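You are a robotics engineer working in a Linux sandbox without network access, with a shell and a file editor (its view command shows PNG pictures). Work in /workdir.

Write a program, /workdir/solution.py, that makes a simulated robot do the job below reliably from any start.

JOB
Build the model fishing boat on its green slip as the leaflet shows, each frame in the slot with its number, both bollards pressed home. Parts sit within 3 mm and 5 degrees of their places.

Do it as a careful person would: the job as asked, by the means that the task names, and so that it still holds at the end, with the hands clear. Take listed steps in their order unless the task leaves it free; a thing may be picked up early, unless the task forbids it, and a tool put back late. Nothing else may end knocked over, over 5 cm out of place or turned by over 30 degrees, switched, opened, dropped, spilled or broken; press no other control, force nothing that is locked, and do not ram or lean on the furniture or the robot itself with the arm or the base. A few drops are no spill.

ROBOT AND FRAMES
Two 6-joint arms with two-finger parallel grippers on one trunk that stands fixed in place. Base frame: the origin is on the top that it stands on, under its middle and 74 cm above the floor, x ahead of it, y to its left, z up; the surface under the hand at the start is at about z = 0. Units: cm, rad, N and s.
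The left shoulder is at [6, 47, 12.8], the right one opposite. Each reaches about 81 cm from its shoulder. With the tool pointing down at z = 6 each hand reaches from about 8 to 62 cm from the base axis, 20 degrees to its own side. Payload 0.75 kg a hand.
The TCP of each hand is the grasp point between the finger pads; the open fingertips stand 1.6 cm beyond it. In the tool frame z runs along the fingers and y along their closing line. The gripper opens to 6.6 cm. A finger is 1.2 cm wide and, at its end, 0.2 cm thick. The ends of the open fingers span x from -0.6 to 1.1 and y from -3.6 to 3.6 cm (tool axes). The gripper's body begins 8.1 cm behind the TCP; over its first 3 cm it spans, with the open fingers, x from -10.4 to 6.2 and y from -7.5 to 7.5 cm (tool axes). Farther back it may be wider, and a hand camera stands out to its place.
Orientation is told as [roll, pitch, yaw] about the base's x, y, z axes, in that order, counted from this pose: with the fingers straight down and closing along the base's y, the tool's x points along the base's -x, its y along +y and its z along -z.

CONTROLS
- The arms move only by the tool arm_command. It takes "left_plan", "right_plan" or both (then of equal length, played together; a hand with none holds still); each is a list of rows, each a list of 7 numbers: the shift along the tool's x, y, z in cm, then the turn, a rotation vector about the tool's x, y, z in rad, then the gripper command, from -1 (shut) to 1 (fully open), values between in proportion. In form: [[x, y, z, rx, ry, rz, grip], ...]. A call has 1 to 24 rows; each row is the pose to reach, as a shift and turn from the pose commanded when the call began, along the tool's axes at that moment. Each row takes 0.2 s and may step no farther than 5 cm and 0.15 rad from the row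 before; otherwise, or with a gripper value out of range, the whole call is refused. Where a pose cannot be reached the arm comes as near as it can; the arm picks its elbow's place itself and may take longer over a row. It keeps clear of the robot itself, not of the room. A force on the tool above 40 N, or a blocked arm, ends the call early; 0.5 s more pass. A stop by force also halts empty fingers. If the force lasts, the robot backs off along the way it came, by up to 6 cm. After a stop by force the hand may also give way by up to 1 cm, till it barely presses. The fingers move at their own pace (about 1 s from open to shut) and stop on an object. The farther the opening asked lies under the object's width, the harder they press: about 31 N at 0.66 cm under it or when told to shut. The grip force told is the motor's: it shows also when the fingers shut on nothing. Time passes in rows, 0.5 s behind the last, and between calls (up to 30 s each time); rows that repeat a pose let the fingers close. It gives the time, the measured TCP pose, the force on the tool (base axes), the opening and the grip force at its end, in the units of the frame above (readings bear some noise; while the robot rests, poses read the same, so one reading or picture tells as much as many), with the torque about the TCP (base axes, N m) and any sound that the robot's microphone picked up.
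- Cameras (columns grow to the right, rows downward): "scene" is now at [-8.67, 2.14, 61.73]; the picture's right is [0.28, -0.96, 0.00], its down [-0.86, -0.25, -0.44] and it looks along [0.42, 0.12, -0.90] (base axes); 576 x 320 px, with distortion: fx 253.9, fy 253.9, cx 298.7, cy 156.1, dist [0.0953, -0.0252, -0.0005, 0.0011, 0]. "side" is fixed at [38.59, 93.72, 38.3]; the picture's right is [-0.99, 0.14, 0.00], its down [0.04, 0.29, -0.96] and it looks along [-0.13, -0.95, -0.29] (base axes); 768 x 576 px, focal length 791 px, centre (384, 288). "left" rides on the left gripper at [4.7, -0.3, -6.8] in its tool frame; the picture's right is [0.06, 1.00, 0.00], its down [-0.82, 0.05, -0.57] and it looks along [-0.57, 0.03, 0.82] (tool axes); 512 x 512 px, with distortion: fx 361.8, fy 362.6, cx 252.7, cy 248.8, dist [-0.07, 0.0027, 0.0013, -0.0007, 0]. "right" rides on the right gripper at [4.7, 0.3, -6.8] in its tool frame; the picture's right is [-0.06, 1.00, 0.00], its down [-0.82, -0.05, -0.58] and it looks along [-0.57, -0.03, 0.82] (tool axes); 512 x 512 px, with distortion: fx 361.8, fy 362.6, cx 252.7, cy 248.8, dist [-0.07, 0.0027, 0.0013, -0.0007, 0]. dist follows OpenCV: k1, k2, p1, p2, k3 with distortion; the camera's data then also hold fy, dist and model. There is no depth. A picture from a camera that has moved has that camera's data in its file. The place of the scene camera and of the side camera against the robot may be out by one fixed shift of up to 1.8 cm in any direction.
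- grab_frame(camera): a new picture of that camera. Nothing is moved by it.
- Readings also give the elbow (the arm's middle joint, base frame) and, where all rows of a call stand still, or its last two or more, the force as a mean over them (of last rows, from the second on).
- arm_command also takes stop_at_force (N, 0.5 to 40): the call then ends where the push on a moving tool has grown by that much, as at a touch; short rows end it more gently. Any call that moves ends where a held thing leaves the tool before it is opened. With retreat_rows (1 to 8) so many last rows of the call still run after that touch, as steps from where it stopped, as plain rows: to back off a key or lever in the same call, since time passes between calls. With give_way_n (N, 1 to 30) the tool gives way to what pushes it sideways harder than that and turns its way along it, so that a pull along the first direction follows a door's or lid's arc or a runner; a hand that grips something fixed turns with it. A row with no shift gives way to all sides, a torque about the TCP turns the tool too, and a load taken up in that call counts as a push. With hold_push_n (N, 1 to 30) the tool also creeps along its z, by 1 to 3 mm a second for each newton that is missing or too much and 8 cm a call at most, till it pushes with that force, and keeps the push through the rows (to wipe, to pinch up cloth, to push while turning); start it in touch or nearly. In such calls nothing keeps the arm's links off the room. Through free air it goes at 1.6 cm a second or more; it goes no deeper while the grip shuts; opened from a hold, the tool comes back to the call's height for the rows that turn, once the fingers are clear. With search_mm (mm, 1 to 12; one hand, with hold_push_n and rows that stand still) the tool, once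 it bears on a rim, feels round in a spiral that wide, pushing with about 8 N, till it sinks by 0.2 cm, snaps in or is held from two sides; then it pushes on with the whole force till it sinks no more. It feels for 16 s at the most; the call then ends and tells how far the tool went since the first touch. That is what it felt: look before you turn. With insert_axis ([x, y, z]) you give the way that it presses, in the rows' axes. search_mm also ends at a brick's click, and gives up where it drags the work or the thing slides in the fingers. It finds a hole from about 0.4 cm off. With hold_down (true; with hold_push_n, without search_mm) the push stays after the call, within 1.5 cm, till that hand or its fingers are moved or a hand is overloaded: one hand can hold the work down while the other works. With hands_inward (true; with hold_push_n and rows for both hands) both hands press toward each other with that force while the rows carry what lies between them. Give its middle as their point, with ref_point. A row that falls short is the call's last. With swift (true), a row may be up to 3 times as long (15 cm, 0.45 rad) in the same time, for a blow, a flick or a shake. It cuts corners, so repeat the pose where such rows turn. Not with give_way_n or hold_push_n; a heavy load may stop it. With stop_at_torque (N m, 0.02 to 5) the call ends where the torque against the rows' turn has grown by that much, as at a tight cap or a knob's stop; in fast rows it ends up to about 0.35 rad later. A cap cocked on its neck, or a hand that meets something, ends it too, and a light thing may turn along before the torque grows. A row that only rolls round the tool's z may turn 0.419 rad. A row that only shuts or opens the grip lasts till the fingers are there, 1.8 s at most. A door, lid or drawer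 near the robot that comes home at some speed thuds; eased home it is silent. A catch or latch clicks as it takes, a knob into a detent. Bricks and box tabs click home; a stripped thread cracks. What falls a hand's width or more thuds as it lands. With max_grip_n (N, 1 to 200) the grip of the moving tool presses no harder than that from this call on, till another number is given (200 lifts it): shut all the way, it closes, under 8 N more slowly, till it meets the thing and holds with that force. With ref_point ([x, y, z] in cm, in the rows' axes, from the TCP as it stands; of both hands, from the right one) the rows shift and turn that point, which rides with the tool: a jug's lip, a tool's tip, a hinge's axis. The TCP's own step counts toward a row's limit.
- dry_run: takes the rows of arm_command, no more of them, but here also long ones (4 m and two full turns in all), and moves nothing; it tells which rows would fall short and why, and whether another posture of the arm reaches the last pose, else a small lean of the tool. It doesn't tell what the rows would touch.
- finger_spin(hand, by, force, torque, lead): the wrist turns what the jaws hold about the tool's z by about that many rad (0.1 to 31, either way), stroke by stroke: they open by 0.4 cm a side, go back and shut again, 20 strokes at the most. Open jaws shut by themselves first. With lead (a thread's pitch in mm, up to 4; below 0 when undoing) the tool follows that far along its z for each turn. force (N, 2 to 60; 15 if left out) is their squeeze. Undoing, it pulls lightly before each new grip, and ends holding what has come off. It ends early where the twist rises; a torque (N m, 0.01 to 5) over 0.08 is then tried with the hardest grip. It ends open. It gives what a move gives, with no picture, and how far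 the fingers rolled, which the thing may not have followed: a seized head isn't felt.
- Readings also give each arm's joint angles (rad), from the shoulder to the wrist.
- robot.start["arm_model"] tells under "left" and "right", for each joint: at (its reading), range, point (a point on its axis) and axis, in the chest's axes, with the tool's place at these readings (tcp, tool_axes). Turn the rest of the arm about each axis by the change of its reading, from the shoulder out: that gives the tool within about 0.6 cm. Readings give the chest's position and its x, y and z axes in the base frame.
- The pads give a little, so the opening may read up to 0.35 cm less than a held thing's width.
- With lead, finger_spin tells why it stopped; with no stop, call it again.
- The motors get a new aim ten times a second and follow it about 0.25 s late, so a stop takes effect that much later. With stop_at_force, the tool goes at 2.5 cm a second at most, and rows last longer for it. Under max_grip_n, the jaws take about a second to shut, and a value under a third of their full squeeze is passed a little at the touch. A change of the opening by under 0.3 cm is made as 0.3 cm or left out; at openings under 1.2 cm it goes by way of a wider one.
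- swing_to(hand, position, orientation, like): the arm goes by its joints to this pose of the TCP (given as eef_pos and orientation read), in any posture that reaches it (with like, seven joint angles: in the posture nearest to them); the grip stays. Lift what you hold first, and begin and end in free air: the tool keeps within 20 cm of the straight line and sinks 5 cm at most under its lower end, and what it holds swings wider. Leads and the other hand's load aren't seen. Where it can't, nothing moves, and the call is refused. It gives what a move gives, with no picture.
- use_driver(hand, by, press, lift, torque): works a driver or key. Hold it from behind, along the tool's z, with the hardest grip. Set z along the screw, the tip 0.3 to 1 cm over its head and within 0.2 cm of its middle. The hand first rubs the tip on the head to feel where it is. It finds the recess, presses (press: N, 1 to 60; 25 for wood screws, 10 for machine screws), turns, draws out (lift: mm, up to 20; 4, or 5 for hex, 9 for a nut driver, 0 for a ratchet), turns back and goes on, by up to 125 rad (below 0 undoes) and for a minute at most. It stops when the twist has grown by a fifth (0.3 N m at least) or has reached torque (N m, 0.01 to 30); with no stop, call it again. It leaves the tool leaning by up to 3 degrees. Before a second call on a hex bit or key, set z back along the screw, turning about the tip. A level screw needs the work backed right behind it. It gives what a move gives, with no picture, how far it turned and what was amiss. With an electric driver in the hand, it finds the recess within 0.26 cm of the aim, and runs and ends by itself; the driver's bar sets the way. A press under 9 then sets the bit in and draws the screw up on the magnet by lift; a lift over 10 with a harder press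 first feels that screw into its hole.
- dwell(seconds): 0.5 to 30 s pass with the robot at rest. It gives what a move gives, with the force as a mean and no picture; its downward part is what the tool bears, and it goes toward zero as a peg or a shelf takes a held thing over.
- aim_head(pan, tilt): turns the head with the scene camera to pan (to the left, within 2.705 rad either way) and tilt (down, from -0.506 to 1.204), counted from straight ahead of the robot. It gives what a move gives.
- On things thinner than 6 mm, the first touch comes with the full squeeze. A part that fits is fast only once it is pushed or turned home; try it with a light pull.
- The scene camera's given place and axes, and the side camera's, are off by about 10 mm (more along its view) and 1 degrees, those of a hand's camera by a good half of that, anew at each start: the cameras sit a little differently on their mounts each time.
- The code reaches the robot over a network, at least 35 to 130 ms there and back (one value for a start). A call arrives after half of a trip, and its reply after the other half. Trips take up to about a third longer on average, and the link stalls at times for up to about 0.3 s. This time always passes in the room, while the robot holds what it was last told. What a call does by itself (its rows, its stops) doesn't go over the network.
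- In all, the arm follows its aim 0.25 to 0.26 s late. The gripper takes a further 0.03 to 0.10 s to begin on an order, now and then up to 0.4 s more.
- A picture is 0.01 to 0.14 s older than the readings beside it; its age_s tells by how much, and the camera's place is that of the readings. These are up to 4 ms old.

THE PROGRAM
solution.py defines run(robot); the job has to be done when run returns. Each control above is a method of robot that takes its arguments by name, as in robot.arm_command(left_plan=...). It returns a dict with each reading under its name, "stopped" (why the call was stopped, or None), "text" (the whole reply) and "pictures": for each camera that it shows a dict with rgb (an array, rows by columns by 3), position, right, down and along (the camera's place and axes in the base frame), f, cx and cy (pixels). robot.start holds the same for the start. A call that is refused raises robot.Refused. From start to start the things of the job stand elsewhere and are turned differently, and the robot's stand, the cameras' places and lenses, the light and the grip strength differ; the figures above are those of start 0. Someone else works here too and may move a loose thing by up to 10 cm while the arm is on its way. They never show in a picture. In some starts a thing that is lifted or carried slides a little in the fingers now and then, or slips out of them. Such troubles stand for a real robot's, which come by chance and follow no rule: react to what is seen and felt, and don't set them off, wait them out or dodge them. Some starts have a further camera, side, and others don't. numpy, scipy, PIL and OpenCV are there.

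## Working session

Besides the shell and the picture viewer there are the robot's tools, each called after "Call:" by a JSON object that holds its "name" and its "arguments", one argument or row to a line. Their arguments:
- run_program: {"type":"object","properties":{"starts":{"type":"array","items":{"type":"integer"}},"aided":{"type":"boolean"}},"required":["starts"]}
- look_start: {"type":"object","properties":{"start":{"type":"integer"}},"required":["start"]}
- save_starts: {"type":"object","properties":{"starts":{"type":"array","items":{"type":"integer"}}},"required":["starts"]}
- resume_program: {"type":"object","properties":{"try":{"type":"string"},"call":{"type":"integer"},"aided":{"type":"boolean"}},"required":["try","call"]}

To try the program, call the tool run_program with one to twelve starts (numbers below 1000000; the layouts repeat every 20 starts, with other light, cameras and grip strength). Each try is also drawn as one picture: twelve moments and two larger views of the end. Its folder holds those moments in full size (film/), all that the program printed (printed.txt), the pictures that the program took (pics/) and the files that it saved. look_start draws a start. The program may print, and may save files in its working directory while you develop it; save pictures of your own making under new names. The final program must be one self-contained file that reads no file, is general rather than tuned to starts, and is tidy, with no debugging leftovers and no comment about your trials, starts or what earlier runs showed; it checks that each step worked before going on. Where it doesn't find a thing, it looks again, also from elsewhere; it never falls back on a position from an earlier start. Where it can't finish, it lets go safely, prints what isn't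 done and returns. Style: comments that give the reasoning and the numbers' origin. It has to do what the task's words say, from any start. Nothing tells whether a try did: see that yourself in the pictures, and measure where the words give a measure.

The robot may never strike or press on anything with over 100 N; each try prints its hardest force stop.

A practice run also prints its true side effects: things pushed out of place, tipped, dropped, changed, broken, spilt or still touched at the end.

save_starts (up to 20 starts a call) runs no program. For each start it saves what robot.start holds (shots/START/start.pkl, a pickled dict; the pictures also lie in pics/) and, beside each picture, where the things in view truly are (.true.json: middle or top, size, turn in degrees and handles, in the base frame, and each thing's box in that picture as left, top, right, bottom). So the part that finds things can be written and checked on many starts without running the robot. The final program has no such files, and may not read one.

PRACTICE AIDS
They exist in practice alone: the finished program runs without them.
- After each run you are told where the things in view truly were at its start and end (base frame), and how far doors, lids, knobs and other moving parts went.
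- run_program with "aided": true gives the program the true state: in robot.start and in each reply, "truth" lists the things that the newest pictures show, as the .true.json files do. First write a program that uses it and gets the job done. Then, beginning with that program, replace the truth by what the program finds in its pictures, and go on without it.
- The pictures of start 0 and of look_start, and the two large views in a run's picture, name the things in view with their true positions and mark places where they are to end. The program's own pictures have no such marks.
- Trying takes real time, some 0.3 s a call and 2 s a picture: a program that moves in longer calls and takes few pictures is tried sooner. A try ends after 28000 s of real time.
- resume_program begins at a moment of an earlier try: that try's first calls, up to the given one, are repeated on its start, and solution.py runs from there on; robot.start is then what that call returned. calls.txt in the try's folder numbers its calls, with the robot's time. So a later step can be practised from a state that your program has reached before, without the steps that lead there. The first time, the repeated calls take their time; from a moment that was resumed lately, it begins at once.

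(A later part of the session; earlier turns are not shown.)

```bash
cd /workdir && cat src/scout.py src/dev.py; du -sh runs/* | sort -h | tail -5; du -sh * | sort -h | tail -5
```

```text
from grasp import *

# ---- Looking about ----

REST = np.array([0.0, -0.45, 1.75, 0.0, 1.6, 0.0])       # hand in front of its shoulder, high up, fingers down
BEYOND_BOW = np.array([4, -30])                          # where the parts without a rack are laid out


def find_slip(picture):
    """The robot's base in the board's frame, from the green slip in a picture of the scene camera; or None."""
    step = 0.4
    x, y = np.meshgrid(np.arange(5, 60, step), np.arange(-50, 50, step), indexing='ij')
    Q = apply(inv(picture.told), np.stack([x, y, np.full_like(x, 2.87)], -1))
    red, green, blue = cv2.remap(picture.blurred(2), picture.project(Q).astype(np.float32), None, cv2.INTER_LINEAR).T
    mask = ((green > red + 0.03) & (green > blue + 0.02)).T.astype(np.uint8)
    _, labels, stats, _ = cv2.connectedComponentsWithStats(cv2.morphologyEx(mask, cv2.MORPH_CLOSE, np.ones((5, 5))))
    for k in 1 + np.argsort(-stats[1:, cv2.CC_STAT_AREA])[:3]:
        centre, size, angle = cv2.minAreaRect(np.float32([x[labels == k], y[labels == k]]).T)
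        if abs(max(size) - 36) < 4 and abs(min(size) - 9.5) < 3:
            yaw = np.radians(angle + 90 * (size[0] > size[1]))
            return inv(pose((*centre, 0), rot(EZ * ((yaw + np.pi / 2) % np.pi - np.pi / 2))))
    return None


def borne_out(support, name, share=0.5):
    """Whether a picture showed enough of a body's edges, and showed them where they are believed to be."""
    return name in support and support[name][0] > share and support[name][1] >= 10


def belied(support, name):
    """Whether a picture should have shown a body clearly, and did not."""
    return name in support and support[name][0] < 0.4 and support[name][1] >= 20


class Scout:
    """Moves the hands about the table and keeps the belief true with their cameras."""

    def __init__(self, robot):
        self.robot = robot
        self.belief = Belief(np.eye(4), robot.start)
        self.arms = {hand: Arm(robot, self.belief, hand) for hand in HANDS}
        self.lens = {hand: Picture(robot.start['pictures'][hand]) for hand in HANDS}
        self.unseen = list(racked())

    def room(self, hand, without=(), partner=None):
        """What this hand has to keep clear of; partner are the other arm's joint angles, if not the present ones."""
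        b = self.belief
        parts = [(name, b.pose(name)) for name, holder in b.holder.items() if holder != hand and name not in without]
        partner = [b.angles(other(hand))] if partner is None else partner
        return Room(b, hand, parts, [(q, b.width[other(hand)]) for q in partner])

    def load(self, hand):
        name = self.belief.held(hand)
        return name and (name, self.belief.value[name])

    def travel(self, hand, q):
        b = self.belief
        corners = self.room(hand).route(b.angles(hand), q, b.width[hand], self.load(hand))
        if corners is None:
            raise Trouble(f'the {hand} arm has no free way')
        way = np.concatenate([between(a, c, 0.5)[1:] for a, c in zip(corners, corners[1:])])
        self.arms[hand].follow(way, 2.0 if b.held(hand) else 3.0)

    def rest(self, hand):
        if np.linalg.norm((self.belief.q[hand] - REST) * LEVER) > 5:
            self.travel(hand, REST)

    def free_hand(self, point):
        """The hand that is to look at a point, with its fingers out of the picture and the other arm out of its way."""
        b = self.belief
        hand = min(HANDS, key=lambda h: (bool(b.held(h)), np.linalg.norm(apply(b.value['stand'], SHOULDER[h]) - point)))
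        if np.linalg.norm(b.tool(other(hand))[:2, 3] - point[:2]) < 35 and not b.held(other(hand)):
            self.rest(other(hand))
        self.arms[hand].jaws(WIDEST)
        return hand

    def shoot(self, hand):
        self.lens[hand] = Picture(self.robot.grab_frame(camera=hand)['pictures'][hand])
        return self.belief.see(self.lens[hand], hand)

    def look(self, hand, needed=()):
        """Takes a picture in, and tells how well it bears out each body.

        A fit that belies the board, or misses one of the needed bodies, would spoil the calibration and is dropped."""
        b = self.belief
        before = dict(b.value), b.cov.copy()
        support = self.shoot(hand)
        astray = belied(support, 'board') and support['board'][1] > 80
        if astray or not all(borne_out(support, name, 0.65) for name in needed):
            debug('   picture dropped')
            b.value, b.cov = before
            return {}
        return support

    # Choosing where to look from

    def vantages(self, hand, points, distances, dips, partner=None):
        """Joint angles, clear of everything, that aim the camera from some random side at one of the points each."""
        b, rng, n = self.belief, self.belief.rng, len(points)
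        turn, dip = rng.uniform(-np.pi, np.pi, n), np.radians(rng.uniform(*dips, n))
        sight = np.column_stack([np.cos(turn) * np.cos(dip), np.sin(turn) * np.cos(dip), -np.sin(dip)])
        cameras = np.tile(np.eye(4), (n, 1, 1))
        cameras[:, :3, 3] = points - sight * rng.uniform(*distances, (n, 1))
        # Any roll will do. The picture's upper half is free of the fingers, so the point is put a little high in it.
        facing = Rot.from_euler('ZYZ', np.column_stack([turn, np.pi / 2 + dip, rng.uniform(-np.pi, np.pi, n)]))
        cameras[:, :3, :3] = (facing * Rot.from_rotvec(rng.uniform(-0.35, -0.05, (n, 1)) * EX)).as_matrix()
        tools = cameras @ inv(b.value[hand + ' mount'])
        if JOINTS.keys() - b.holder.keys():
            lowest = apply(tools, ARM_BALLS[6][:, :3])[..., 2].min(1)
            tools = tools[(lowest > TALLEST + 3) & (tools[:, 2, 3] > TALLEST + 2)]
        q = b.solve(hand, tools)
        q = q[slack(q - b.value[hand + ' offset']) > 0.1][:2500]
        q = q[self.room(hand, partner=partner).clearance(q, WIDEST, self.load(hand), 2.5) > 2.4]
        if len(q) < 8 and distances[1] < 45:
            farther, steeper = (distances[0], distances[1] + 6), (dips[0], min(dips[1] + 8, 90))
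            return self.vantages(hand, points, farther, steeper, partner)
        if not len(q):
            raise Trouble(f'the {hand} hand has no place to look from')
        return q[:300]

    def viewpoint(self, hand, point, doubt, belief=None, distances=(13, 24), dips=(8, 70), partner=None):
        """Joint angles from which a picture aimed at a point leaves the least doubt."""
        b, rng = belief or self.belief, self.belief.rng
        q = self.vantages(hand, np.tile(point, (12000, 1)), distances, dips, partner)
        effort = np.linalg.norm((q - b.angles(hand)) * LEVER, axis=1)
        tried = np.argsort(effort * rng.uniform(0.3, 1, len(q)))[:30]
        return q[min(tried, key=lambda k: doubt(b.foresee(self.lens[hand], hand, q[k])) * (1 + effort[k] / 300))]

    def inspect(self, name, hand=None, distances=(15, 26), dips=(20, 80), needed=()):
        """Looks at a part from where a picture would tell most about it, even if it has shifted a little."""
        b = self.belief
        hand = hand or self.free_hand(b.middle(name))
        weights = np.r_[1, 1, 0.5, np.full(2, MESHES[name].radius / 2), MESHES[name].radius / 2 * (not is_round(name))]

        def doubt(seen):
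            A = adjoint(inv(b.pose(name) @ pose(MESHES[name].centre))) @ seen.twist(name) * weights[:, None]
            return np.sqrt(np.trace(A @ seen.cov @ A.T))

        later = b.copy()
        later.loosen(name, 0.03, 0.01)
        self.travel(hand, self.viewpoint(hand, b.middle(name), doubt, later, distances, dips))
        return self.look(hand, needed)

    # Finding

    def find_board(self):
        """Finds the board by the head's camera, and enters all that has its place on it."""
        b = self.belief
        for arm in self.arms.values():
            arm.swing(REST)
        for pan, tilt in ((0, 1.05), (0, 0.85), (0.35, 1.0), (-0.35, 1.0)):
            self.robot.aim_head(pan=pan, tilt=tilt)
            stand = find_slip(Picture(self.robot.grab_frame(camera='scene')['pictures']['scene']))
            if stand is not None:
                break
        else:
            raise Trouble('the green slip is not to be seen')
        b.value['stand'] = stand
        b.fasten('slip', 'board', np.eye(4), 0.005, 0.0005)
        b.jog(0.1)
        for name, T in racked().items():
            b.place(name, T, (0.1, 0.1, 0.01), 0.015)

    def calibrate(self):
        """Fixes each camera's seat and arm by a few pictures of the board."""
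        for hand, names in (('left', ('frame 4', 'keel', 'stringer 1')), ('right', ('tall mast', 'keel'))):
            self.rest(other(hand))
            needed = ('board', f'{hand} finger +', f'{hand} finger -')
            if not any(self.inspect('deck', hand, (30, 36), (50, 90), needed) for _ in range(6)):
                raise Trouble(f'the {hand} camera does not show the board')
            for name in names:
                support = self.inspect(name, hand, (20, 28))
                self.unseen = [part for part in self.unseen if not borne_out(support, part, 0.6)]

    def survey(self):
        """Finds the parts that have no rack, and makes sure of those that have not shown in theirs."""
        b = self.belief
        self.seek(list(JOINTS), BEYOND_BOW, 17)
        if {'bollard 1', 'bollard 2'} <= b.holder.keys() and b.middle('bollard 1')[1] > b.middle('bollard 2')[1]:
            b.swap('bollard 1', 'bollard 2')
        while self.unseen:
            self.check(self.unseen.pop())

    def check_boat(self):
        """Looks for the slip with all that is on it, farther and farther from where it was."""
        b = self.belief
        T = b.value['slip']
        for scale in (0.3, 1.5, 5):
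            b.jog(scale)
            if borne_out(self.inspect('slip', None, (28, 36), (35, 80)), 'boat'):
                return
            b.value['slip'] = T
        raise Trouble('the slip is not where it was')

    def check(self, name):
        """Looks whether a part is where it is believed to be, and seeks it if it is not."""
        b = self.belief
        T = b.pose(name)
        b.loosen(name, 0.15, 0.04)
        if not borne_out(self.inspect(name), name, 0.55) and not self.confirm(name, T, 1.5, resting):
            self.hunt(name, apply(T, MESHES[name].centre))

    def confirm(self, name, T, shift, ways):
        """Whether the part is at about T: it is sought anew in a close picture, and must then show in a second one."""
        b = self.belief
        b.forget(name)
        b.place(name, T, (shift, shift, 0.5), 0.2)
        point, far = b.middle(name), max(17, 1.7 * MESHES[name].radius)
        hand = self.free_hand(point)
        try:
            # From straight above, a part that is upside down may look the same.
            self.travel(hand, self.viewpoint(hand, point, lambda seen: np.linalg.norm(seen.doubt(name)), None,
                                             (far, far + 9), (45, 70)))
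        finally:
            b.forget(name)
        self.look(hand)
        # Each way in which it may lie gets a belief of its own, and the second picture helps to choose among them.
        rivals, scores, reach = [], [], 3 + 4 * shift
        ground = Ground(b, self.lens[hand], hand, point, reach + MESHES[name].radius)
        for merit, T in ground.find(name, ways, [(T, shift)])[:4]:
            if merit > 0.25 and np.linalg.norm(apply(T, MESHES[name].centre) - point) < reach:
                rival = b.copy()
                rival.place(name, T, 0.2, 0.1)
                rival.fit(self.lens[hand], hand)
                rivals.append((merit, rival))
        if rivals:
            b.become(rivals[0][1])
            trusted, lens = self.inspect(name, hand, (far - 3, far + 9)), self.lens[hand]
            for merit, rival in rivals if trusted else ():
                for arm in HANDS:
                    rival.read(arm, b.q[arm], b.width[arm])
                support, view = rival.see(lens, hand), rival.view(lens, hand)
                scores.append(borne_out(support, name, 0.55)
                              and merit + support[name][0] * Colours(lens, view).share(view, name))
                debug('      rival', round(merit, 2), np.round(support.get(name, 0), 2), round(float(scores[-1]), 2), rival.middle(name).round(1), rival.pose(name)[2, :3].round(2))
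        if any(scores):
            b.become(rivals[np.argmax(scores)][1])
            debug('found', name, round(max(scores), 2), b.middle(name).round(1), b.pose(name)[2, :3].round(2))
            return True
        b.forget(name)
        debug('refuted', name, point.round(1))
        return False

    def overlook(self, odds):
        """Looks down on as much as can be of the likely places; their odds fall where it has seen the ground."""
        b, rng = self.belief, self.belief.rng
        points = PLACES[rng.choice(len(PLACES), 3000, p=odds ** 2 / (odds ** 2).sum())]
        hand = self.free_hand(points[0])
        lens = self.lens[hand]
        fingers = View(lens, b.camera(hand), [body for body in b.bodies(hand) if body[0].startswith(hand)])
        free = np.uint8(faces(fingers) < 0)

        def covered(camera, mask):
            """The places that lie near enough, and well inside the free part of a picture."""
            Q = apply(inv(camera), PLACES)
            mask = cv2.erode(mask, np.ones((13, 13)), borderValue=0)
            inside = cv2.remap(mask, np.float32(lens.project(Q) / 4)[None], None, cv2.INTER_NEAREST)[0]
            return (inside > 0) & (Q[:, 2] > 0) & (np.linalg.norm(Q, axis=1) < 1.35 * camera[2, 3])

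        def worth(q):
            camera = b.value['stand'] @ fk(hand, q) @ b.value[hand + ' mount']
            return odds[covered(camera, free)].sum() / (1 + np.linalg.norm((q - b.angles(hand)) * LEVER) / 400)

        self.travel(hand, max(self.vantages(hand, points, (28, 36), (58, 90)), key=worth))
        self.look(hand)
        ground = Ground(b, self.lens[hand], hand)
        odds[covered(ground.camera, free)] *= 0.5
        odds[covered(ground.camera, np.ascontiguousarray(ground.colours.bare[2::4, 2::4]))] *= 0.4
        return ground

    def seek(self, names, near, spread, ways=resting, views=30):
        """Looks over the table, from this place outward, till the parts are found lying in one of these ways."""
        b, refuted = self.belief, []
        odds = np.exp(-0.5 * (np.linalg.norm(PLACES[:, :2] - near[:2], axis=1) / spread) ** 3) + 0.002
        for count in range(views):
            missing = [name for name in names if name not in b.holder]
            if not missing:
                return
            # A part may have been refuted only for a poor view of it, so each place gets another chance later.
            if count % 6 == 5:
                refuted.clear()
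            ground = self.overlook(odds)
            sightings = [(merit, name, T) for name in missing for merit, T in ground.find(name, ways)
                         if merit > (0.15 if kind(name) == 'bollard' else 0.3)]
            # The large parts come first, since a bit of one of them may look like a small one.
            for merit, name, T in sorted(sightings, key=lambda one: (kind(one[1]) == 'bollard', -one[0])):
                middle, eye = apply(T, MESHES[name].centre), ground.camera[:3, 3]
                taken = [apply(b.pose(part), cloud(MESHES[part], COARSE)) for part in missing if part in b.holder]
                taken += [place[None] for what, place, best in refuted if what == kind(name) and merit < best + 0.1]
                off_sight = (np.linalg.norm(np.cross(P - eye, unit(middle - eye)), axis=1).min() for P in taken)
                if name in b.holder or min(off_sight, default=np.inf) < 0.8:
                    continue
                if not self.confirm(name, T, 0.3, ways):
                    refuted.append((kind(name), middle, merit))
        debug('not found', missing)

    def hunt(self, name, near):
        """Seeks a part that has got away: close by at first, and lying flat before lying in any way."""
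        for ways, views in ((resting, 3), (awry, 3), (resting, 30), (awry, 10)):
            self.seek([name], near, 9, ways, views)
import os
os.environ['OMP_NUM_THREADS']='1'; os.environ['OPENBLAS_NUM_THREADS']='1'
import sys,pickle,time
sys.path.insert(0,'/workdir/src'); sys.path.insert(0,'/workdir')
from job import *
from dv import overlay
import arm as _arm
def _setstate(b,st):
    b.__dict__.update(st); b.holder={k:v or 'board' for k,v in b.holder.items()}
    if 'fast' not in st and 'keel' in b.holder:
        b.fast=set(); b.fasten('slip','board',np.eye(4),.005,.0005); b.jog(.2)
Belief.__setstate__=_setstate
class Spy:
    """counts calls, so that a run can be resumed"""
    def __init__(s,robot): s._r=robot; s.n=0; s.start=robot.start; s.Refused=robot.Refused
    def __getattr__(s,k):
        f=getattr(s._r,k)
        def g(**kw):
            s.n+=1; return f(**kw)
        return g
class Dev(Builder):
    def __init__(s,robot):
        super().__init__(Spy(robot)); s.k=0; s.tag=''; os.makedirs('o',exist_ok=True)
    def shoot(s,hand):
        b=s.belief; reply=s.robot.grab_frame(camera=hand); before=b.copy(); data=reply['pictures'][hand]; s.lens[hand]=Picture(data)
        sup=b.see(s.lens[hand],hand)
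        S=b.view(s.lens[hand],hand).sample(4); fo,w=match(*edge_profiles(s.lens[hand],S,4),np.zeros(len(S['P'])),1.); im=overlay(s.lens[hand],S,fo,w/(1+fo**2)); cv2.putText(im,f'{s.k} {hand} {s.tag}',(8,28),0,.9,(0,255,255),2); cv2.imwrite(f'o/{s.k:03d}.jpg',im)
        if hasattr(before,'seen'): del before.seen
        pickle.dump((dict(data),hand,before),open(f'o/{s.k:03d}.pkl','wb'))
        if reply.get('truth'): pickle.dump(reply['truth'],open(f'o/{s.k:03d}.tru','wb'))
        A=pose([0,0,10]); d=difference(before.camera(hand)@A,b.camera(hand)@A)
        print(f'  [{s.k} {hand[0]} {s.tag}] jump %.1f'%(np.linalg.norm(d[:3])*10),' '.join('%s:%.2f/%d'%(n,x,c) for n,(x,c) in sup.items() if (x<.55 and c>15 and n not in b.fast) or b.holder.get(n) in HANDS or n=='boat'))
        s.k+=1; return sup
    def survey(s):
        super().survey(); print('BEGUN %.0f'%time.process_time(),s.belief.value['stand'][:2,3].round(1)); s.save('found')
    def persist(s,name):
        s.tag=name; ok=super().persist(name); print('DONE' if ok else 'FAILED',name,np.round(s.misfit(name),2) if name in s.belief.holder else '','cpu %.0f'%time.process_time(),flush=True); s.save(name.replace(' ','')); s.tag=''; return ok
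    def recover(s,name):
        s.nrec=getattr(s,'nrec',0)+1; print('RECOVER',name); s.save('trouble%d'%s.nrec); return super().recover(name)
    def save(s,name):
        r=s.robot
        st={k:v for k,v in s.__dict__.items() if k not in('robot','arms')}
        pickle.dump((st,{h:{k:v for k,v in a.__dict__.items() if k not in('robot','belief')} for h,a in s.arms.items()},r.n),open(f'ck_{name}.pkl','wb')); print('CHECKPOINT',name,'call',r.n,flush=True)
    @classmethod
    def restore(cls,robot,path):
        s=cls.__new__(cls); s.last={}; s.taken={}; s.done=[]; s.whim=0; s.unseen=[]; st,arms,n=pickle.load(open(path,'rb')); s.__dict__.update(st); s.robot=Spy(robot); s.robot.n=n; s.arms={}
        for h in HANDS:
            a=Arm.__new__(Arm); a.pull=np.zeros(6); a.__dict__.update(arms[h]); a.robot=s.robot; a.belief=s.belief; s.arms[h]=a
        if 'unseen' not in st:
            for n in s.done: s.fasten(n)
        os.makedirs('o',exist_ok=True); return s
def show(s,name,views):
    """holds a part up to the other camera; views are (point, direction of sight, distance) in the part's frame"""
    b=s.belief; h=b.holder[name]; e=other(h); s.arms[e].jaws(WIDEST); tag=s.tag; s.tag='show '+name
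    for P,v,d in views:
        for up in (EZ,-EZ,EX,EY,-EX,-EY):
            if abs(unit(v)@up)>.9: continue
            C=pose(np.array(P)-unit(v)*d,axes(v,up)); G=C@inv(b.value[e+' mount'])
            if not np.isfinite(crowding(inv(b.value[name]),b.width[h],np.array([G]),[5.4],.8)[0]): continue
            try:
                if not s.offer(h,name,G): continue
                s.travel(e,b.solve(e,b.pose(name)@G)); s.look(e); print('SHOWN',name,s.k-1); break
            except Trouble as x: print('show',x)
    s.tag=tag
VIEWS=dict(frame=[((0,0,2.4),EY,14),((0,0,1.5),(0,-1,.8),13)],stringer=[((0,8,0),(1,0,.1),12),((0,-8,0),(.5,.5,1),12)],deck=[((0,-9,0),(.2,0,1),20),((0,12,0),(1,0,.3),14)],
 wheelhouse=[((0,0,0),(.3,.2,1),13),((0,0,1),(0,1,.05),14)],hatch=[((0,0,0),(.5,.3,1),12),((0,0,.5),(0,1,0),13),((0,0,.5),(1,0,0),13)],roof=[((0,0,0),(.5,.3,1),13),((0,0,.5),(0,1,0),14)],
 funnel=[((0,0,0),(.3,.2,1),11),((0,0,1),(1,0,0),11)],bollard=[((0,0,.6),(1,0,0),10.5),((0,0,.6),(0,1,0),10.5)],mast=[((0,0,1),(1,0,0),11),((0,0,1),(0,1,0),11)])
_push=Arm.push
def push(a,point,force):
    _push(a,point,force)
    if a.reply[a.hand+'_contact_force'][2]>26:
        r=a.robot.grab_frame(camera=other(a.hand))['pictures'][other(a.hand)]; cv2.imwrite('o/press%d.jpg'%a.robot.n,r['rgb'][...,::-1])
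        t=a.belief.copy(); t.loosen('keel',(.05,.1,.1),(.04,.02,.005),t.pose('keel')@pose((0,np.sign(point[1])*10.5,0))); sup=t.fit(Picture(r),other(a.hand))
        print('      pitch',fmt(difference(a.belief.pose('keel'),t.pose('keel'))),np.round(sup.get('boat',0),2),a.robot.n)
Arm.push=push
class Show(Dev):
    def best_seat(s,hand,name):
        if name not in s.__dict__.setdefault('shown',[]): s.shown.append(name); show(s,name,VIEWS[kind(name)])
        return super().best_seat(hand,name)
class Clumsy(Dev):
    """practice only: lets each part go once, soon after the lift, to exercise the search for dropped parts"""
    DROP=None
    def take(s,hand,name,G,width):
        b=s.belief; loose=b.holder[name] not in HANDS
        super().take(hand,name,G,width)
        gone=s.__dict__.setdefault('gone',[])
        if loose and name not in gone and (s.DROP is None or name in s.DROP):
            gone.append(name); a=s.arms[hand]; rng=b.rng
            for _ in range(20):
                d=np.r_[rng.uniform(-2.5,2.5,2),rng.uniform(-1,2.5)]; T=pose(d)@b.tool(hand)
                if s.room(hand).clearance(b.solve(hand,T[None]),b.width[hand],s.load(hand))[0]>.3 and slack(b.solve(hand,T))>.05: break
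            else: T=b.tool(hand)
            a.slide(T,0.8); print('LET GO',name,b.middle(name).round(1))
            a.jaws(min(b.width[hand]+1.5,WIDEST)); a.slide(pose(2*EZ)@b.tool(hand)); a.jaws(0); a.play([a.aim]*4)
            raise Trouble('let go for practice')
    def hunt(s,name,near):
        for ways,views in ((resting,2),(awry,2)): s.seek([name],near,9,ways,views)
    def recover(s,name):
        n=s.__dict__.setdefault('tries',{}); n[name]=n.get(name,0)+1
        if n[name]>4: s.withdraw(); s.belief.held('left') or s.belief.held('right') or s.belief.forget(name); return
        return super().recover(name)
    def build(s):
        for step in (s.find_board,s.calibrate,s.survey): s.insist(step)
        for name in JOINTS:
            if name=='deck' and len(s.done)<9: return
            if s.persist(name): s.done.append(name)
            elif name in ('keel','deck','wheelhouse'): return
18M	runs/017_start1
22M	runs/017_start4
24M	runs/017_start13
192M	runs/041_start157
939M	runs/041_start147
1.5M	old
1.7M	start0
46M	v
99M	shots
1.3G	runs
```

```bash
cd /workdir && sed -n 272,315p src/job.py; cat src/belief.py
```

```text
            self.look(hand)
            arm.slide(pose(height * EZ) @ place @ inv(b.value[name]), 0.5)
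        self.release(hand, name, 'board')

    # Putting

    def best_seat(self, hand, name):
        """The turn of its seat in which a held part is best put down, or None if this grasp cannot do it."""
        b = self.belief
        cost = self.seat_costs(hand, name, inv(b.value[name])[None], np.array([b.width[hand] - 0.3]))[:, 0]
        return turns(name)[cost.argmin()] if np.isfinite(cost.min()) else None

    def sway(self, name, belief):
        """How uncertain (cm) the places where a part meets its seat are, mainly sideways."""
        return max(np.linalg.norm(belief.doubt(name, JOINTS[name][0], end) * (1, 1, 0.3, 1, 1, 0))
                   for end in apply(belief.pose(name), ends(name)))

    def make_way(self, eye, name, way):
        """The free hand leaves if it is near these joint angles of the other arm."""
        if self.room(eye, [name], way).clearance(self.belief.angles(eye)[None], WIDEST, None, 3)[0] < 2.9:
            self.rest(eye)

    def watch(self, eye, name, way):
        """The free hand looks at a part, clear of the other arm's way, till its place against its seat is sure."""
        b, pin = self.belief, kind(name) in PINS
        self.arms[eye].jaws(WIDEST)
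        # Seen from above, a pin that leans looks like one that has sunk.
        where = ((11, 24), (5, 32)) if pin else ((13, 24), (8, 70))
        for _ in range(3):
            # A view that can tell the part's place all by itself is wanted, since the part may slip later on.
            later, holder = b.copy(), b.holder[name]
            later.loosen(name, 0.05, 0.01)
            later.jog(0.03)
            # One camera cannot tell how far away a pin is, so the view has to cross that of the hand that holds it.
            if pin and holder in HANDS:
                later.slip(name, 0.3)
                later = later.foresee(self.lens[holder], holder, b.angles(holder))
            point = apply(b.pose(name), (0, 0, -0.8 * (holder in HANDS)))
            self.travel(eye, self.viewpoint(eye, point, lambda seen: self.sway(name, seen), later, *where, way))
            self.expect(eye, name)
            debug('  sway %.2f' % (10 * self.sway(name, b)))
            if self.sway(name, b) < 0.05:
                break

import copy
from scipy.linalg import block_diag
from sight import *
from kit import *

# ---- What the robot believes ----


def weigh(S, weight, camera):
    """The weighted transpose of one body's edge samples, for least squares.

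    Errors of shape and shading are shared by a body's edges, so no number of them says more than about 0.1 mm,
    0.1 degrees, and 0.3 % of its distance."""
    W, middle = S['twist'].T * weight, S['P'].mean(0)
    depth = np.r_[0.003 * (middle - camera[:3, 3]), 0, 0, 0]
    floor = np.column_stack([adjoint(pose(middle)) * np.repeat((0.008, 0.0015), 3), depth])
    return np.linalg.solve(np.eye(6) + W @ S['twist'] @ floor @ floor.T, W)


class Belief:
    """One Kalman filter over the robot's place, the errors of its arms and cameras, and the pose of every part.

    The tools truly lie several degrees from where they are read. Fixed joint offsets, sag under gravity and the
    camera's seat explain that to about 0.5 mm; the rest is play, which is forgotten as a joint moves."""

    PLAY = np.array([0.0015, 0.0015, 0.0015, 0.002, 0.002, 0.002])

    def __init__(self, stand, start):
        self.value, self.at, self.cov = {}, {}, np.zeros((0, 0))       # at: a quantity's rows in the covariance
        self.q, self.width = {}, {}                                    # the readings of each arm
        self.holder, self.fast = {}, set()                             # what each part rides with; the seated ones
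        self.rng = np.random.default_rng(0)
        self.add('stand', stand, [1.5, 1.5, 0.1, 0.002, 0.002, 0.03])
        for hand in HANDS:
            self.q[hand], self.width[hand] = joints(start, hand), start[hand + '_width']
            mount = inv(fk(hand, self.q[hand])) @ Picture(start['pictures'][hand]).told
            self.add(hand + ' mount', mount, [0.3, 0.3, 0.6, 0.008, 0.008, 0.008])
            self.add(hand + ' offset', np.zeros(6), [0.015, 0.015, 0.02, 0.025, 0.03, 0.03])
            self.add(hand + ' sag', np.zeros(6), [1e-4, 0.01, 0.01, 0.01, 0.01, 1e-4])
            self.add(hand + ' play', np.zeros(6), self.PLAY)
            self.add(hand + ' jaws', np.zeros(2), [0.015, 0.015])

    def add(self, name, value, sigma):
        """Enters a quantity anew, unrelated to all others."""
        if name not in self.at:
            n = len(self.cov)
            self.at[name] = slice(n, n + len(sigma))
            self.cov = np.pad(self.cov, (0, len(sigma)))
        k = self.at[name]
        self.value[name] = value
        self.cov[k], self.cov[:, k] = 0, 0
        self.cov[k, k] = np.diag(np.square(sigma))

    def place(self, name, T, shift, turn):
        """Enters a part that lies loose at about T, to within a shift and a turn in the board's axes."""
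        self.holder[name] = 'board'
        self.add(name, T, np.full(6, 1e-4))
        self.loosen(name, shift, turn)

    def fasten(self, name, holder, T, shift, turn):
        """Enters a part that sits at T on another. It has only its play there, whatever a shadow may suggest."""
        self.holder[name] = holder
        self.add(name, T, np.r_[np.broadcast_to(shift, 3), np.broadcast_to(turn, 3)])
        self.fast.add(name)

    def forget(self, name):
        for rider in [part for part, holder in self.holder.items() if holder == name]:
            self.hand_over(rider, 'board')
        self.holder.pop(name, None)
        self.fast.discard(name)

    def swap(self, one, two):
        """Two like parts trade names."""
        for table in (self.value, self.at, self.holder):
            table[one], table[two] = table[two], table[one]

    def loosen(self, name, shift, turn, frame=None):
        """A part may have shifted and turned by this much, in the given frame or else about its own middle."""
        T = self.pose(name)
        A = adjoint(inv(T) @ (pose(self.middle(name)) if frame is None else frame))
        L = A * np.r_[np.broadcast_to(shift, 3), np.broadcast_to(turn, 3)]
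        self.cov[self.at[name], self.at[name]] += L @ L.T

    def slip(self, name, scale):
        """A held part may have slipped by about scale (cm), mainly along the pads."""
        pads = self.tool(self.holder[name]) @ pose(TIP)
        self.loosen(name, scale * np.array([1, 0.4, 1]), scale * np.array([0.2, 0.4, 0.2]), pads)

    def jog(self, scale):
        """The boat may have been pushed by about scale (cm): the slip slides, the keel rolls by up to 1.5 degrees."""
        self.loosen('slip', (scale, scale, 0), (0, 0, 0.07 * scale))
        if 'keel' in self.fast:
            self.loosen('keel', 0, EY * min(0.15 * scale, 0.015), self.pose('keel'))

    def fade(self, name, keep, sigma):
        """Forgets all but a share of what is known of a quantity that wanders by sigma about zero."""
        k = self.at[name]
        keep = np.broadcast_to(keep, self.value[name].shape)
        self.value[name] = self.value[name] * keep
        self.cov[k] *= keep[:, None]
        self.cov[:, k] *= keep
        self.cov[k, k] += np.diag((1 - keep ** 2) * np.square(sigma))

    def copy(self):
        twin = copy.copy(self)
        for name in ('value', 'at', 'cov', 'q', 'width', 'holder', 'fast'):
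            setattr(twin, name, getattr(self, name).copy())
        return twin

    def become(self, twin):
        vars(self).update(vars(twin.copy()))

    def read(self, hand, q, width=None):
        """Takes in an arm's joint readings and its opening."""
        self.fade(hand + ' play', np.exp(-np.abs(q - self.q[hand]) / 0.03), self.PLAY)
        self.q[hand] = q
        if width is not None:
            self.fade(hand + ' jaws', np.exp(-abs(width - self.width[hand]) / 0.1), 0.015)
            self.width[hand] = width

    def hand_over(self, name, holder):
        """From now on the part rides with this holder: a hand, the board or another part."""
        T, before = self.pose(name), self.twist(name)
        self.holder[name], self.value[name] = holder, inv(self.pose(holder)) @ T
        self.fast.discard(name)
        F = np.eye(len(self.cov))
        F[self.at[name]] = adjoint(inv(T)) @ (before - self.twist(holder))
        self.cov = F @ self.cov @ F.T

    def held(self, hand):
        return next((name for name, holder in self.holder.items() if holder == hand), None)

    # Poses in the board's frame

    @staticmethod
    def load(hand, q):
        """Gravity's torque on each joint, as a share of its greatest, for equal masses at elbow, wrist and hand."""
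        frames, J = links(hand, q), joint_twists(hand, q)
        masses = ((2, frames[2][:3, 3]), (3, frames[3][:3, 3]), (6, apply(frames[6], (0, 0, -11))))
        torque = sum(-(J[2] + J[3] * p[1] - J[4] * p[0]) * (np.arange(6) < n) for n, p in masses)
        return torque / (1, 150, 70, 9, 9, 1)

    def error(self, hand, q):
        """How far the true joint angles are from these readings."""
        offset, sag, play = (self.value[f'{hand} {name}'] for name in ('offset', 'sag', 'play'))
        return offset + sag * self.load(hand, q) + play

    def angles(self, hand):
        return self.q[hand] + self.error(hand, self.q[hand])

    def tool(self, hand):
        return self.value['stand'] @ fk(hand, self.angles(hand))

    def camera(self, hand):
        return self.tool(hand) @ self.value[hand + ' mount']

    def pose(self, name):
        if name in self.holder:
            return self.pose(self.holder[name]) @ self.value[name]
        return self.tool(name) if name in HANDS else np.eye(4)

    def middle(self, name):
        return apply(self.pose(name), MESHES[name].centre)

    def solve(self, hand, T):
        """The true joint angles that put the tool at T."""
        return ik(hand, inv(self.value['stand']) @ T)

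    # How each pose moves with the filter's state, as a motion about the board's origin

    def tool_twist(self, hand):
        A = np.zeros((6, len(self.cov)))
        A[:, self.at['stand']] = adjoint(self.value['stand'])
        J = adjoint(self.value['stand']) @ joint_twists(hand, self.angles(hand))
        A[:, self.at[hand + ' offset']] = A[:, self.at[hand + ' play']] = J
        A[:, self.at[hand + ' sag']] = J * self.load(hand, self.q[hand])
        return A

    def twist(self, name):
        if name in self.holder:
            A = self.twist(self.holder[name])
            A[:, self.at[name]] = adjoint(self.pose(name))
            return A
        hand = name.split()[0]
        A = self.tool_twist(hand) if hand in HANDS else np.zeros((6, len(self.cov)))
        if name.endswith('camera'):
            A[:, self.at[hand + ' mount']] = adjoint(self.camera(hand))
        elif 'finger' in name:
            A[:3, self.at[hand + ' jaws'].start + name.endswith('-')] = self.tool(hand)[:3, 1]
        return A

    def doubt(self, name, against='board', point=None):
        """Standard deviations of a part's place and turn against another body, in the board's axes."""
        point = self.middle(name) if point is None else point
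        A = adjoint(pose(-np.asarray(point))) @ (self.twist(name) - self.twist(against))
        return np.sqrt(np.einsum('ij,jk,ik->i', A, self.cov, A).clip(0))

    def bodies(self, eye):
        """All that this hand's camera may see."""
        out = [(name, MESHES[name], np.eye(4)) for name in ('table', 'leaflet', 'board')]
        out += [(name, MESHES[name], self.value['stand'] @ T) for name, T in STAND]
        out += [(name, MESHES[name], self.pose(name)) for name in self.holder]
        for hand in HANDS:
            frames = self.value['stand'] @ np.array(links(hand, self.angles(hand)))
            for k, side in enumerate('+-'):
                y = (0.5 - k) * self.width[hand] + self.value[hand + ' jaws'][k]
                out.append((f'{hand} finger {side}', MESHES['finger ' + side], frames[6] @ pose((0, y, 0))))
            if hand != eye:
                out += [('arm', mesh, frames[link] @ T) for link, mesh, T in ARM_MESHES]
        return out

    def shift(self, base, step):
        for name, k in self.at.items():
            self.value[name] = base[name] @ nudge(step[k]) if base[name].ndim == 2 else base[name] + step[k]

    # Pictures

    def view(self, picture, hand):
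        view = View(picture, self.camera(hand), self.bodies(hand))
        eye = self.twist(hand + ' camera')
        view.twists = np.array([self.twist(name) - eye for name in view.names])
        return view

    def foresee(self, picture, hand, q):
        """The belief as it would be after a picture from joint angles q that showed just what is expected."""
        twin = self.copy()
        twin.read(hand, q - self.error(hand, q))
        view = twin.view(picture, hand)
        S = view.sample(8)
        contrast = (np.abs(S['expect']).max(1) / 0.5).clip(0, 1) ** 2
        seen = np.flatnonzero(np.bincount(S['owner'], contrast, len(view.names)) > 3)
        if len(seen):
            M = block_diag(*(weigh(pick(S, mine), 0.5 * contrast[mine], view.camera) @ S['twist'][mine]
                             for mine in S['owner'] == seen[:, None]))
            A = np.concatenate(view.twists[seen])
            AP = A @ twin.cov
            twin.cov -= AP.T @ np.linalg.solve(np.eye(len(M)) + M @ AP @ A.T, M @ AP)
        return twin

    def acquire(self, picture, hand):
        """Wide search: a step of the state that brings every doubtful body to within a pixel or two of its picture.

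        First the hand's own fingers, which fix the camera's seat, then the board with all that is sure on it,
        which fixes the arm, then the other hand and each doubtful part by itself."""
        base, cov, step = dict(self.value), self.cov, np.zeros(len(self.cov))
        view = self.view(picture, hand)
        S = view.sample(8)
        parts = [name for name in view.names if name in self.holder]
        sure = [name for name in parts if self.holder[name] not in HANDS
                and (self.doubt(name) * np.repeat((1, MESHES[name].radius), 3)).max() < 0.25]
        groups = [[f'{hand} finger +', f'{hand} finger -'], ['board'] + sure]
        groups += [[name] for name in parts if name not in sure]
        groups += [[f'{other(hand)} finger +', f'{other(hand)} finger -']]
        for group in groups:
            owners = [view.names.index(name) for name in group if name in view.names]
            mine = pick(S, np.isin(S['owner'], owners))
            if len(mine['P']) < 8:
                continue
            A = view.twists[owners[0]]
            size, ways = np.linalg.eigh(A @ cov @ A.T)
            spread = ways * np.sqrt(size.clip(1e-12))
            J = mine['twist'] @ spread / np.sqrt(len(mine['P']))
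            if np.linalg.norm(J) < 1.8:
                continue
            u = search(picture, view.camera, lambda scale: view.sample_of(owners, scale), spread, self.rng)
            J = np.linalg.qr(J, mode='r')
            H, found = J @ np.linalg.solve(spread, A), J @ u
            gain = cov @ H.T @ np.linalg.inv(H @ cov @ H.T + 0.4 ** 2 * np.eye(len(H)))
            step, cov = step + gain @ found, cov - gain @ H @ cov
            self.shift(base, step)
            view = self.view(picture, hand)
            S = view.sample(8)
        self.value = base
        return step

    def see(self, picture, hand):
        """Takes a picture in. What it does not bear out is loosened and fitted again, and the better fit is kept."""
        for arm in HANDS:
            self.fade(arm + ' play', 0.96, self.PLAY)
        prior = dict(self.value), self.cov.copy()
        support = self.fit(picture, hand)
        for scale in (1, 2.5):
            poor = [name for name, (share, count) in support.items()
                    if share < 0.6 and count >= 15 and name not in self.fast]
            if not poor:
                break
            best = self.value, self.cov
            self.value, self.cov = dict(prior[0]), prior[1].copy()
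            for name in poor:
                arm = next((h for h in HANDS if name.startswith(h)), hand)
                if name == 'boat':
                    self.jog(0.15 * scale)
                elif self.holder.get(name) in HANDS:
                    self.slip(name, 0.2 * scale)
                elif name in self.holder:
                    # What lies on the ground may slide, but will hardly rise or tilt, whatever its shadow suggests.
                    up = 0.1 if self.holder[name] == 'board' else 1
                    self.loosen(name, 0.1 * scale * np.array([1, 1, up]), 0.025 * scale * np.array([up, up, 1]))
                elif name == 'board' or arm != hand:
                    k = self.at[arm + ' play']
                    self.cov[k, k] += np.diag((2 * scale * self.PLAY) ** 2)
            again = self.fit(picture, hand)
            gain = sum((again[name][0] - share) * count for name, (share, count) in support.items()
                       if name in again and name != 'boat')
            if gain > 0.1 * min(support[name][1] for name in poor) + 4:
                support = again
            else:
                self.value, self.cov = best
        # Pictures share their errors, so many of them must not add up to certainty.
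        for name in support.keys() & self.holder.keys() - self.fast:
            self.loosen(name, 0.003, 0.0005)
        self.jog(0.004)
        return support

    def fit(self, picture, hand):
        """Fits everything in view to the picture's edges.

        Returns, for each body in view and for the boat as a whole, the share of its edges that the picture bears
        out, and the number of its clear ones."""
        step = self.acquire(picture, hand)
        base = dict(self.value)
        size, ways = np.linalg.eigh(self.cov)
        L = ways * np.sqrt(size.clip(1e-14))
        u = np.linalg.solve(L, step)
        for widths, least in (((3, 2.2, 1.6), 0), ((1.6, 1.2, 1, 1), 0.3)):
            self.shift(base, L @ u)
            view, origin = self.view(picture, hand), u
            S = view.sample(4)
            where, score = edge_profiles(picture, S, int(2.5 * widths[0] + 2))
            A, owner = view.twists @ L, S['owner']
            contrast = np.where(S['unknown'], 0.5, np.abs(S['expect']).max(1)).clip(0.05, 0.5)
            clear = contrast > 0.25
            for width in widths:
                offset = (S['twist'] * (A @ (u - origin))[owner]).sum(1)
                found, weight = match(where, score, offset, width)
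                weight = weight / (1 + ((found - offset) / width) ** 2)
                H, g, support = np.eye(len(u)), np.zeros(len(u)), {}
                for k, name in enumerate(view.names):
                    mine = owner == k
                    if (mine & clear).sum() < 4:
                        continue
                    # In the shade, it may be just the edges that should be faint that show.
                    share = max(np.average(weight[mine] > 0.25, weights=w[mine]) for w in (clear, contrast))
                    support[name] = share, (mine & clear).sum()
                    if support[name][0] < least:
                        continue
                    J, W = S['twist'][mine], weigh(pick(S, mine), weight[mine] / (1.3 * width) ** 2, view.camera)
                    H += A[k].T @ W @ J @ A[k]
                    g += A[k].T @ W @ (found[mine] + J @ A[k] @ origin)
                u = np.linalg.solve(H, g)
        self.shift(base, L @ u)
        self.cov = L @ np.linalg.solve(H, L.T)
        if self.fast & support.keys():
            shares, counts = np.transpose([support[name] for name in self.fast & support.keys()])
            support['boat'] = np.average(shares, weights=counts), counts.sum()
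        return support
```

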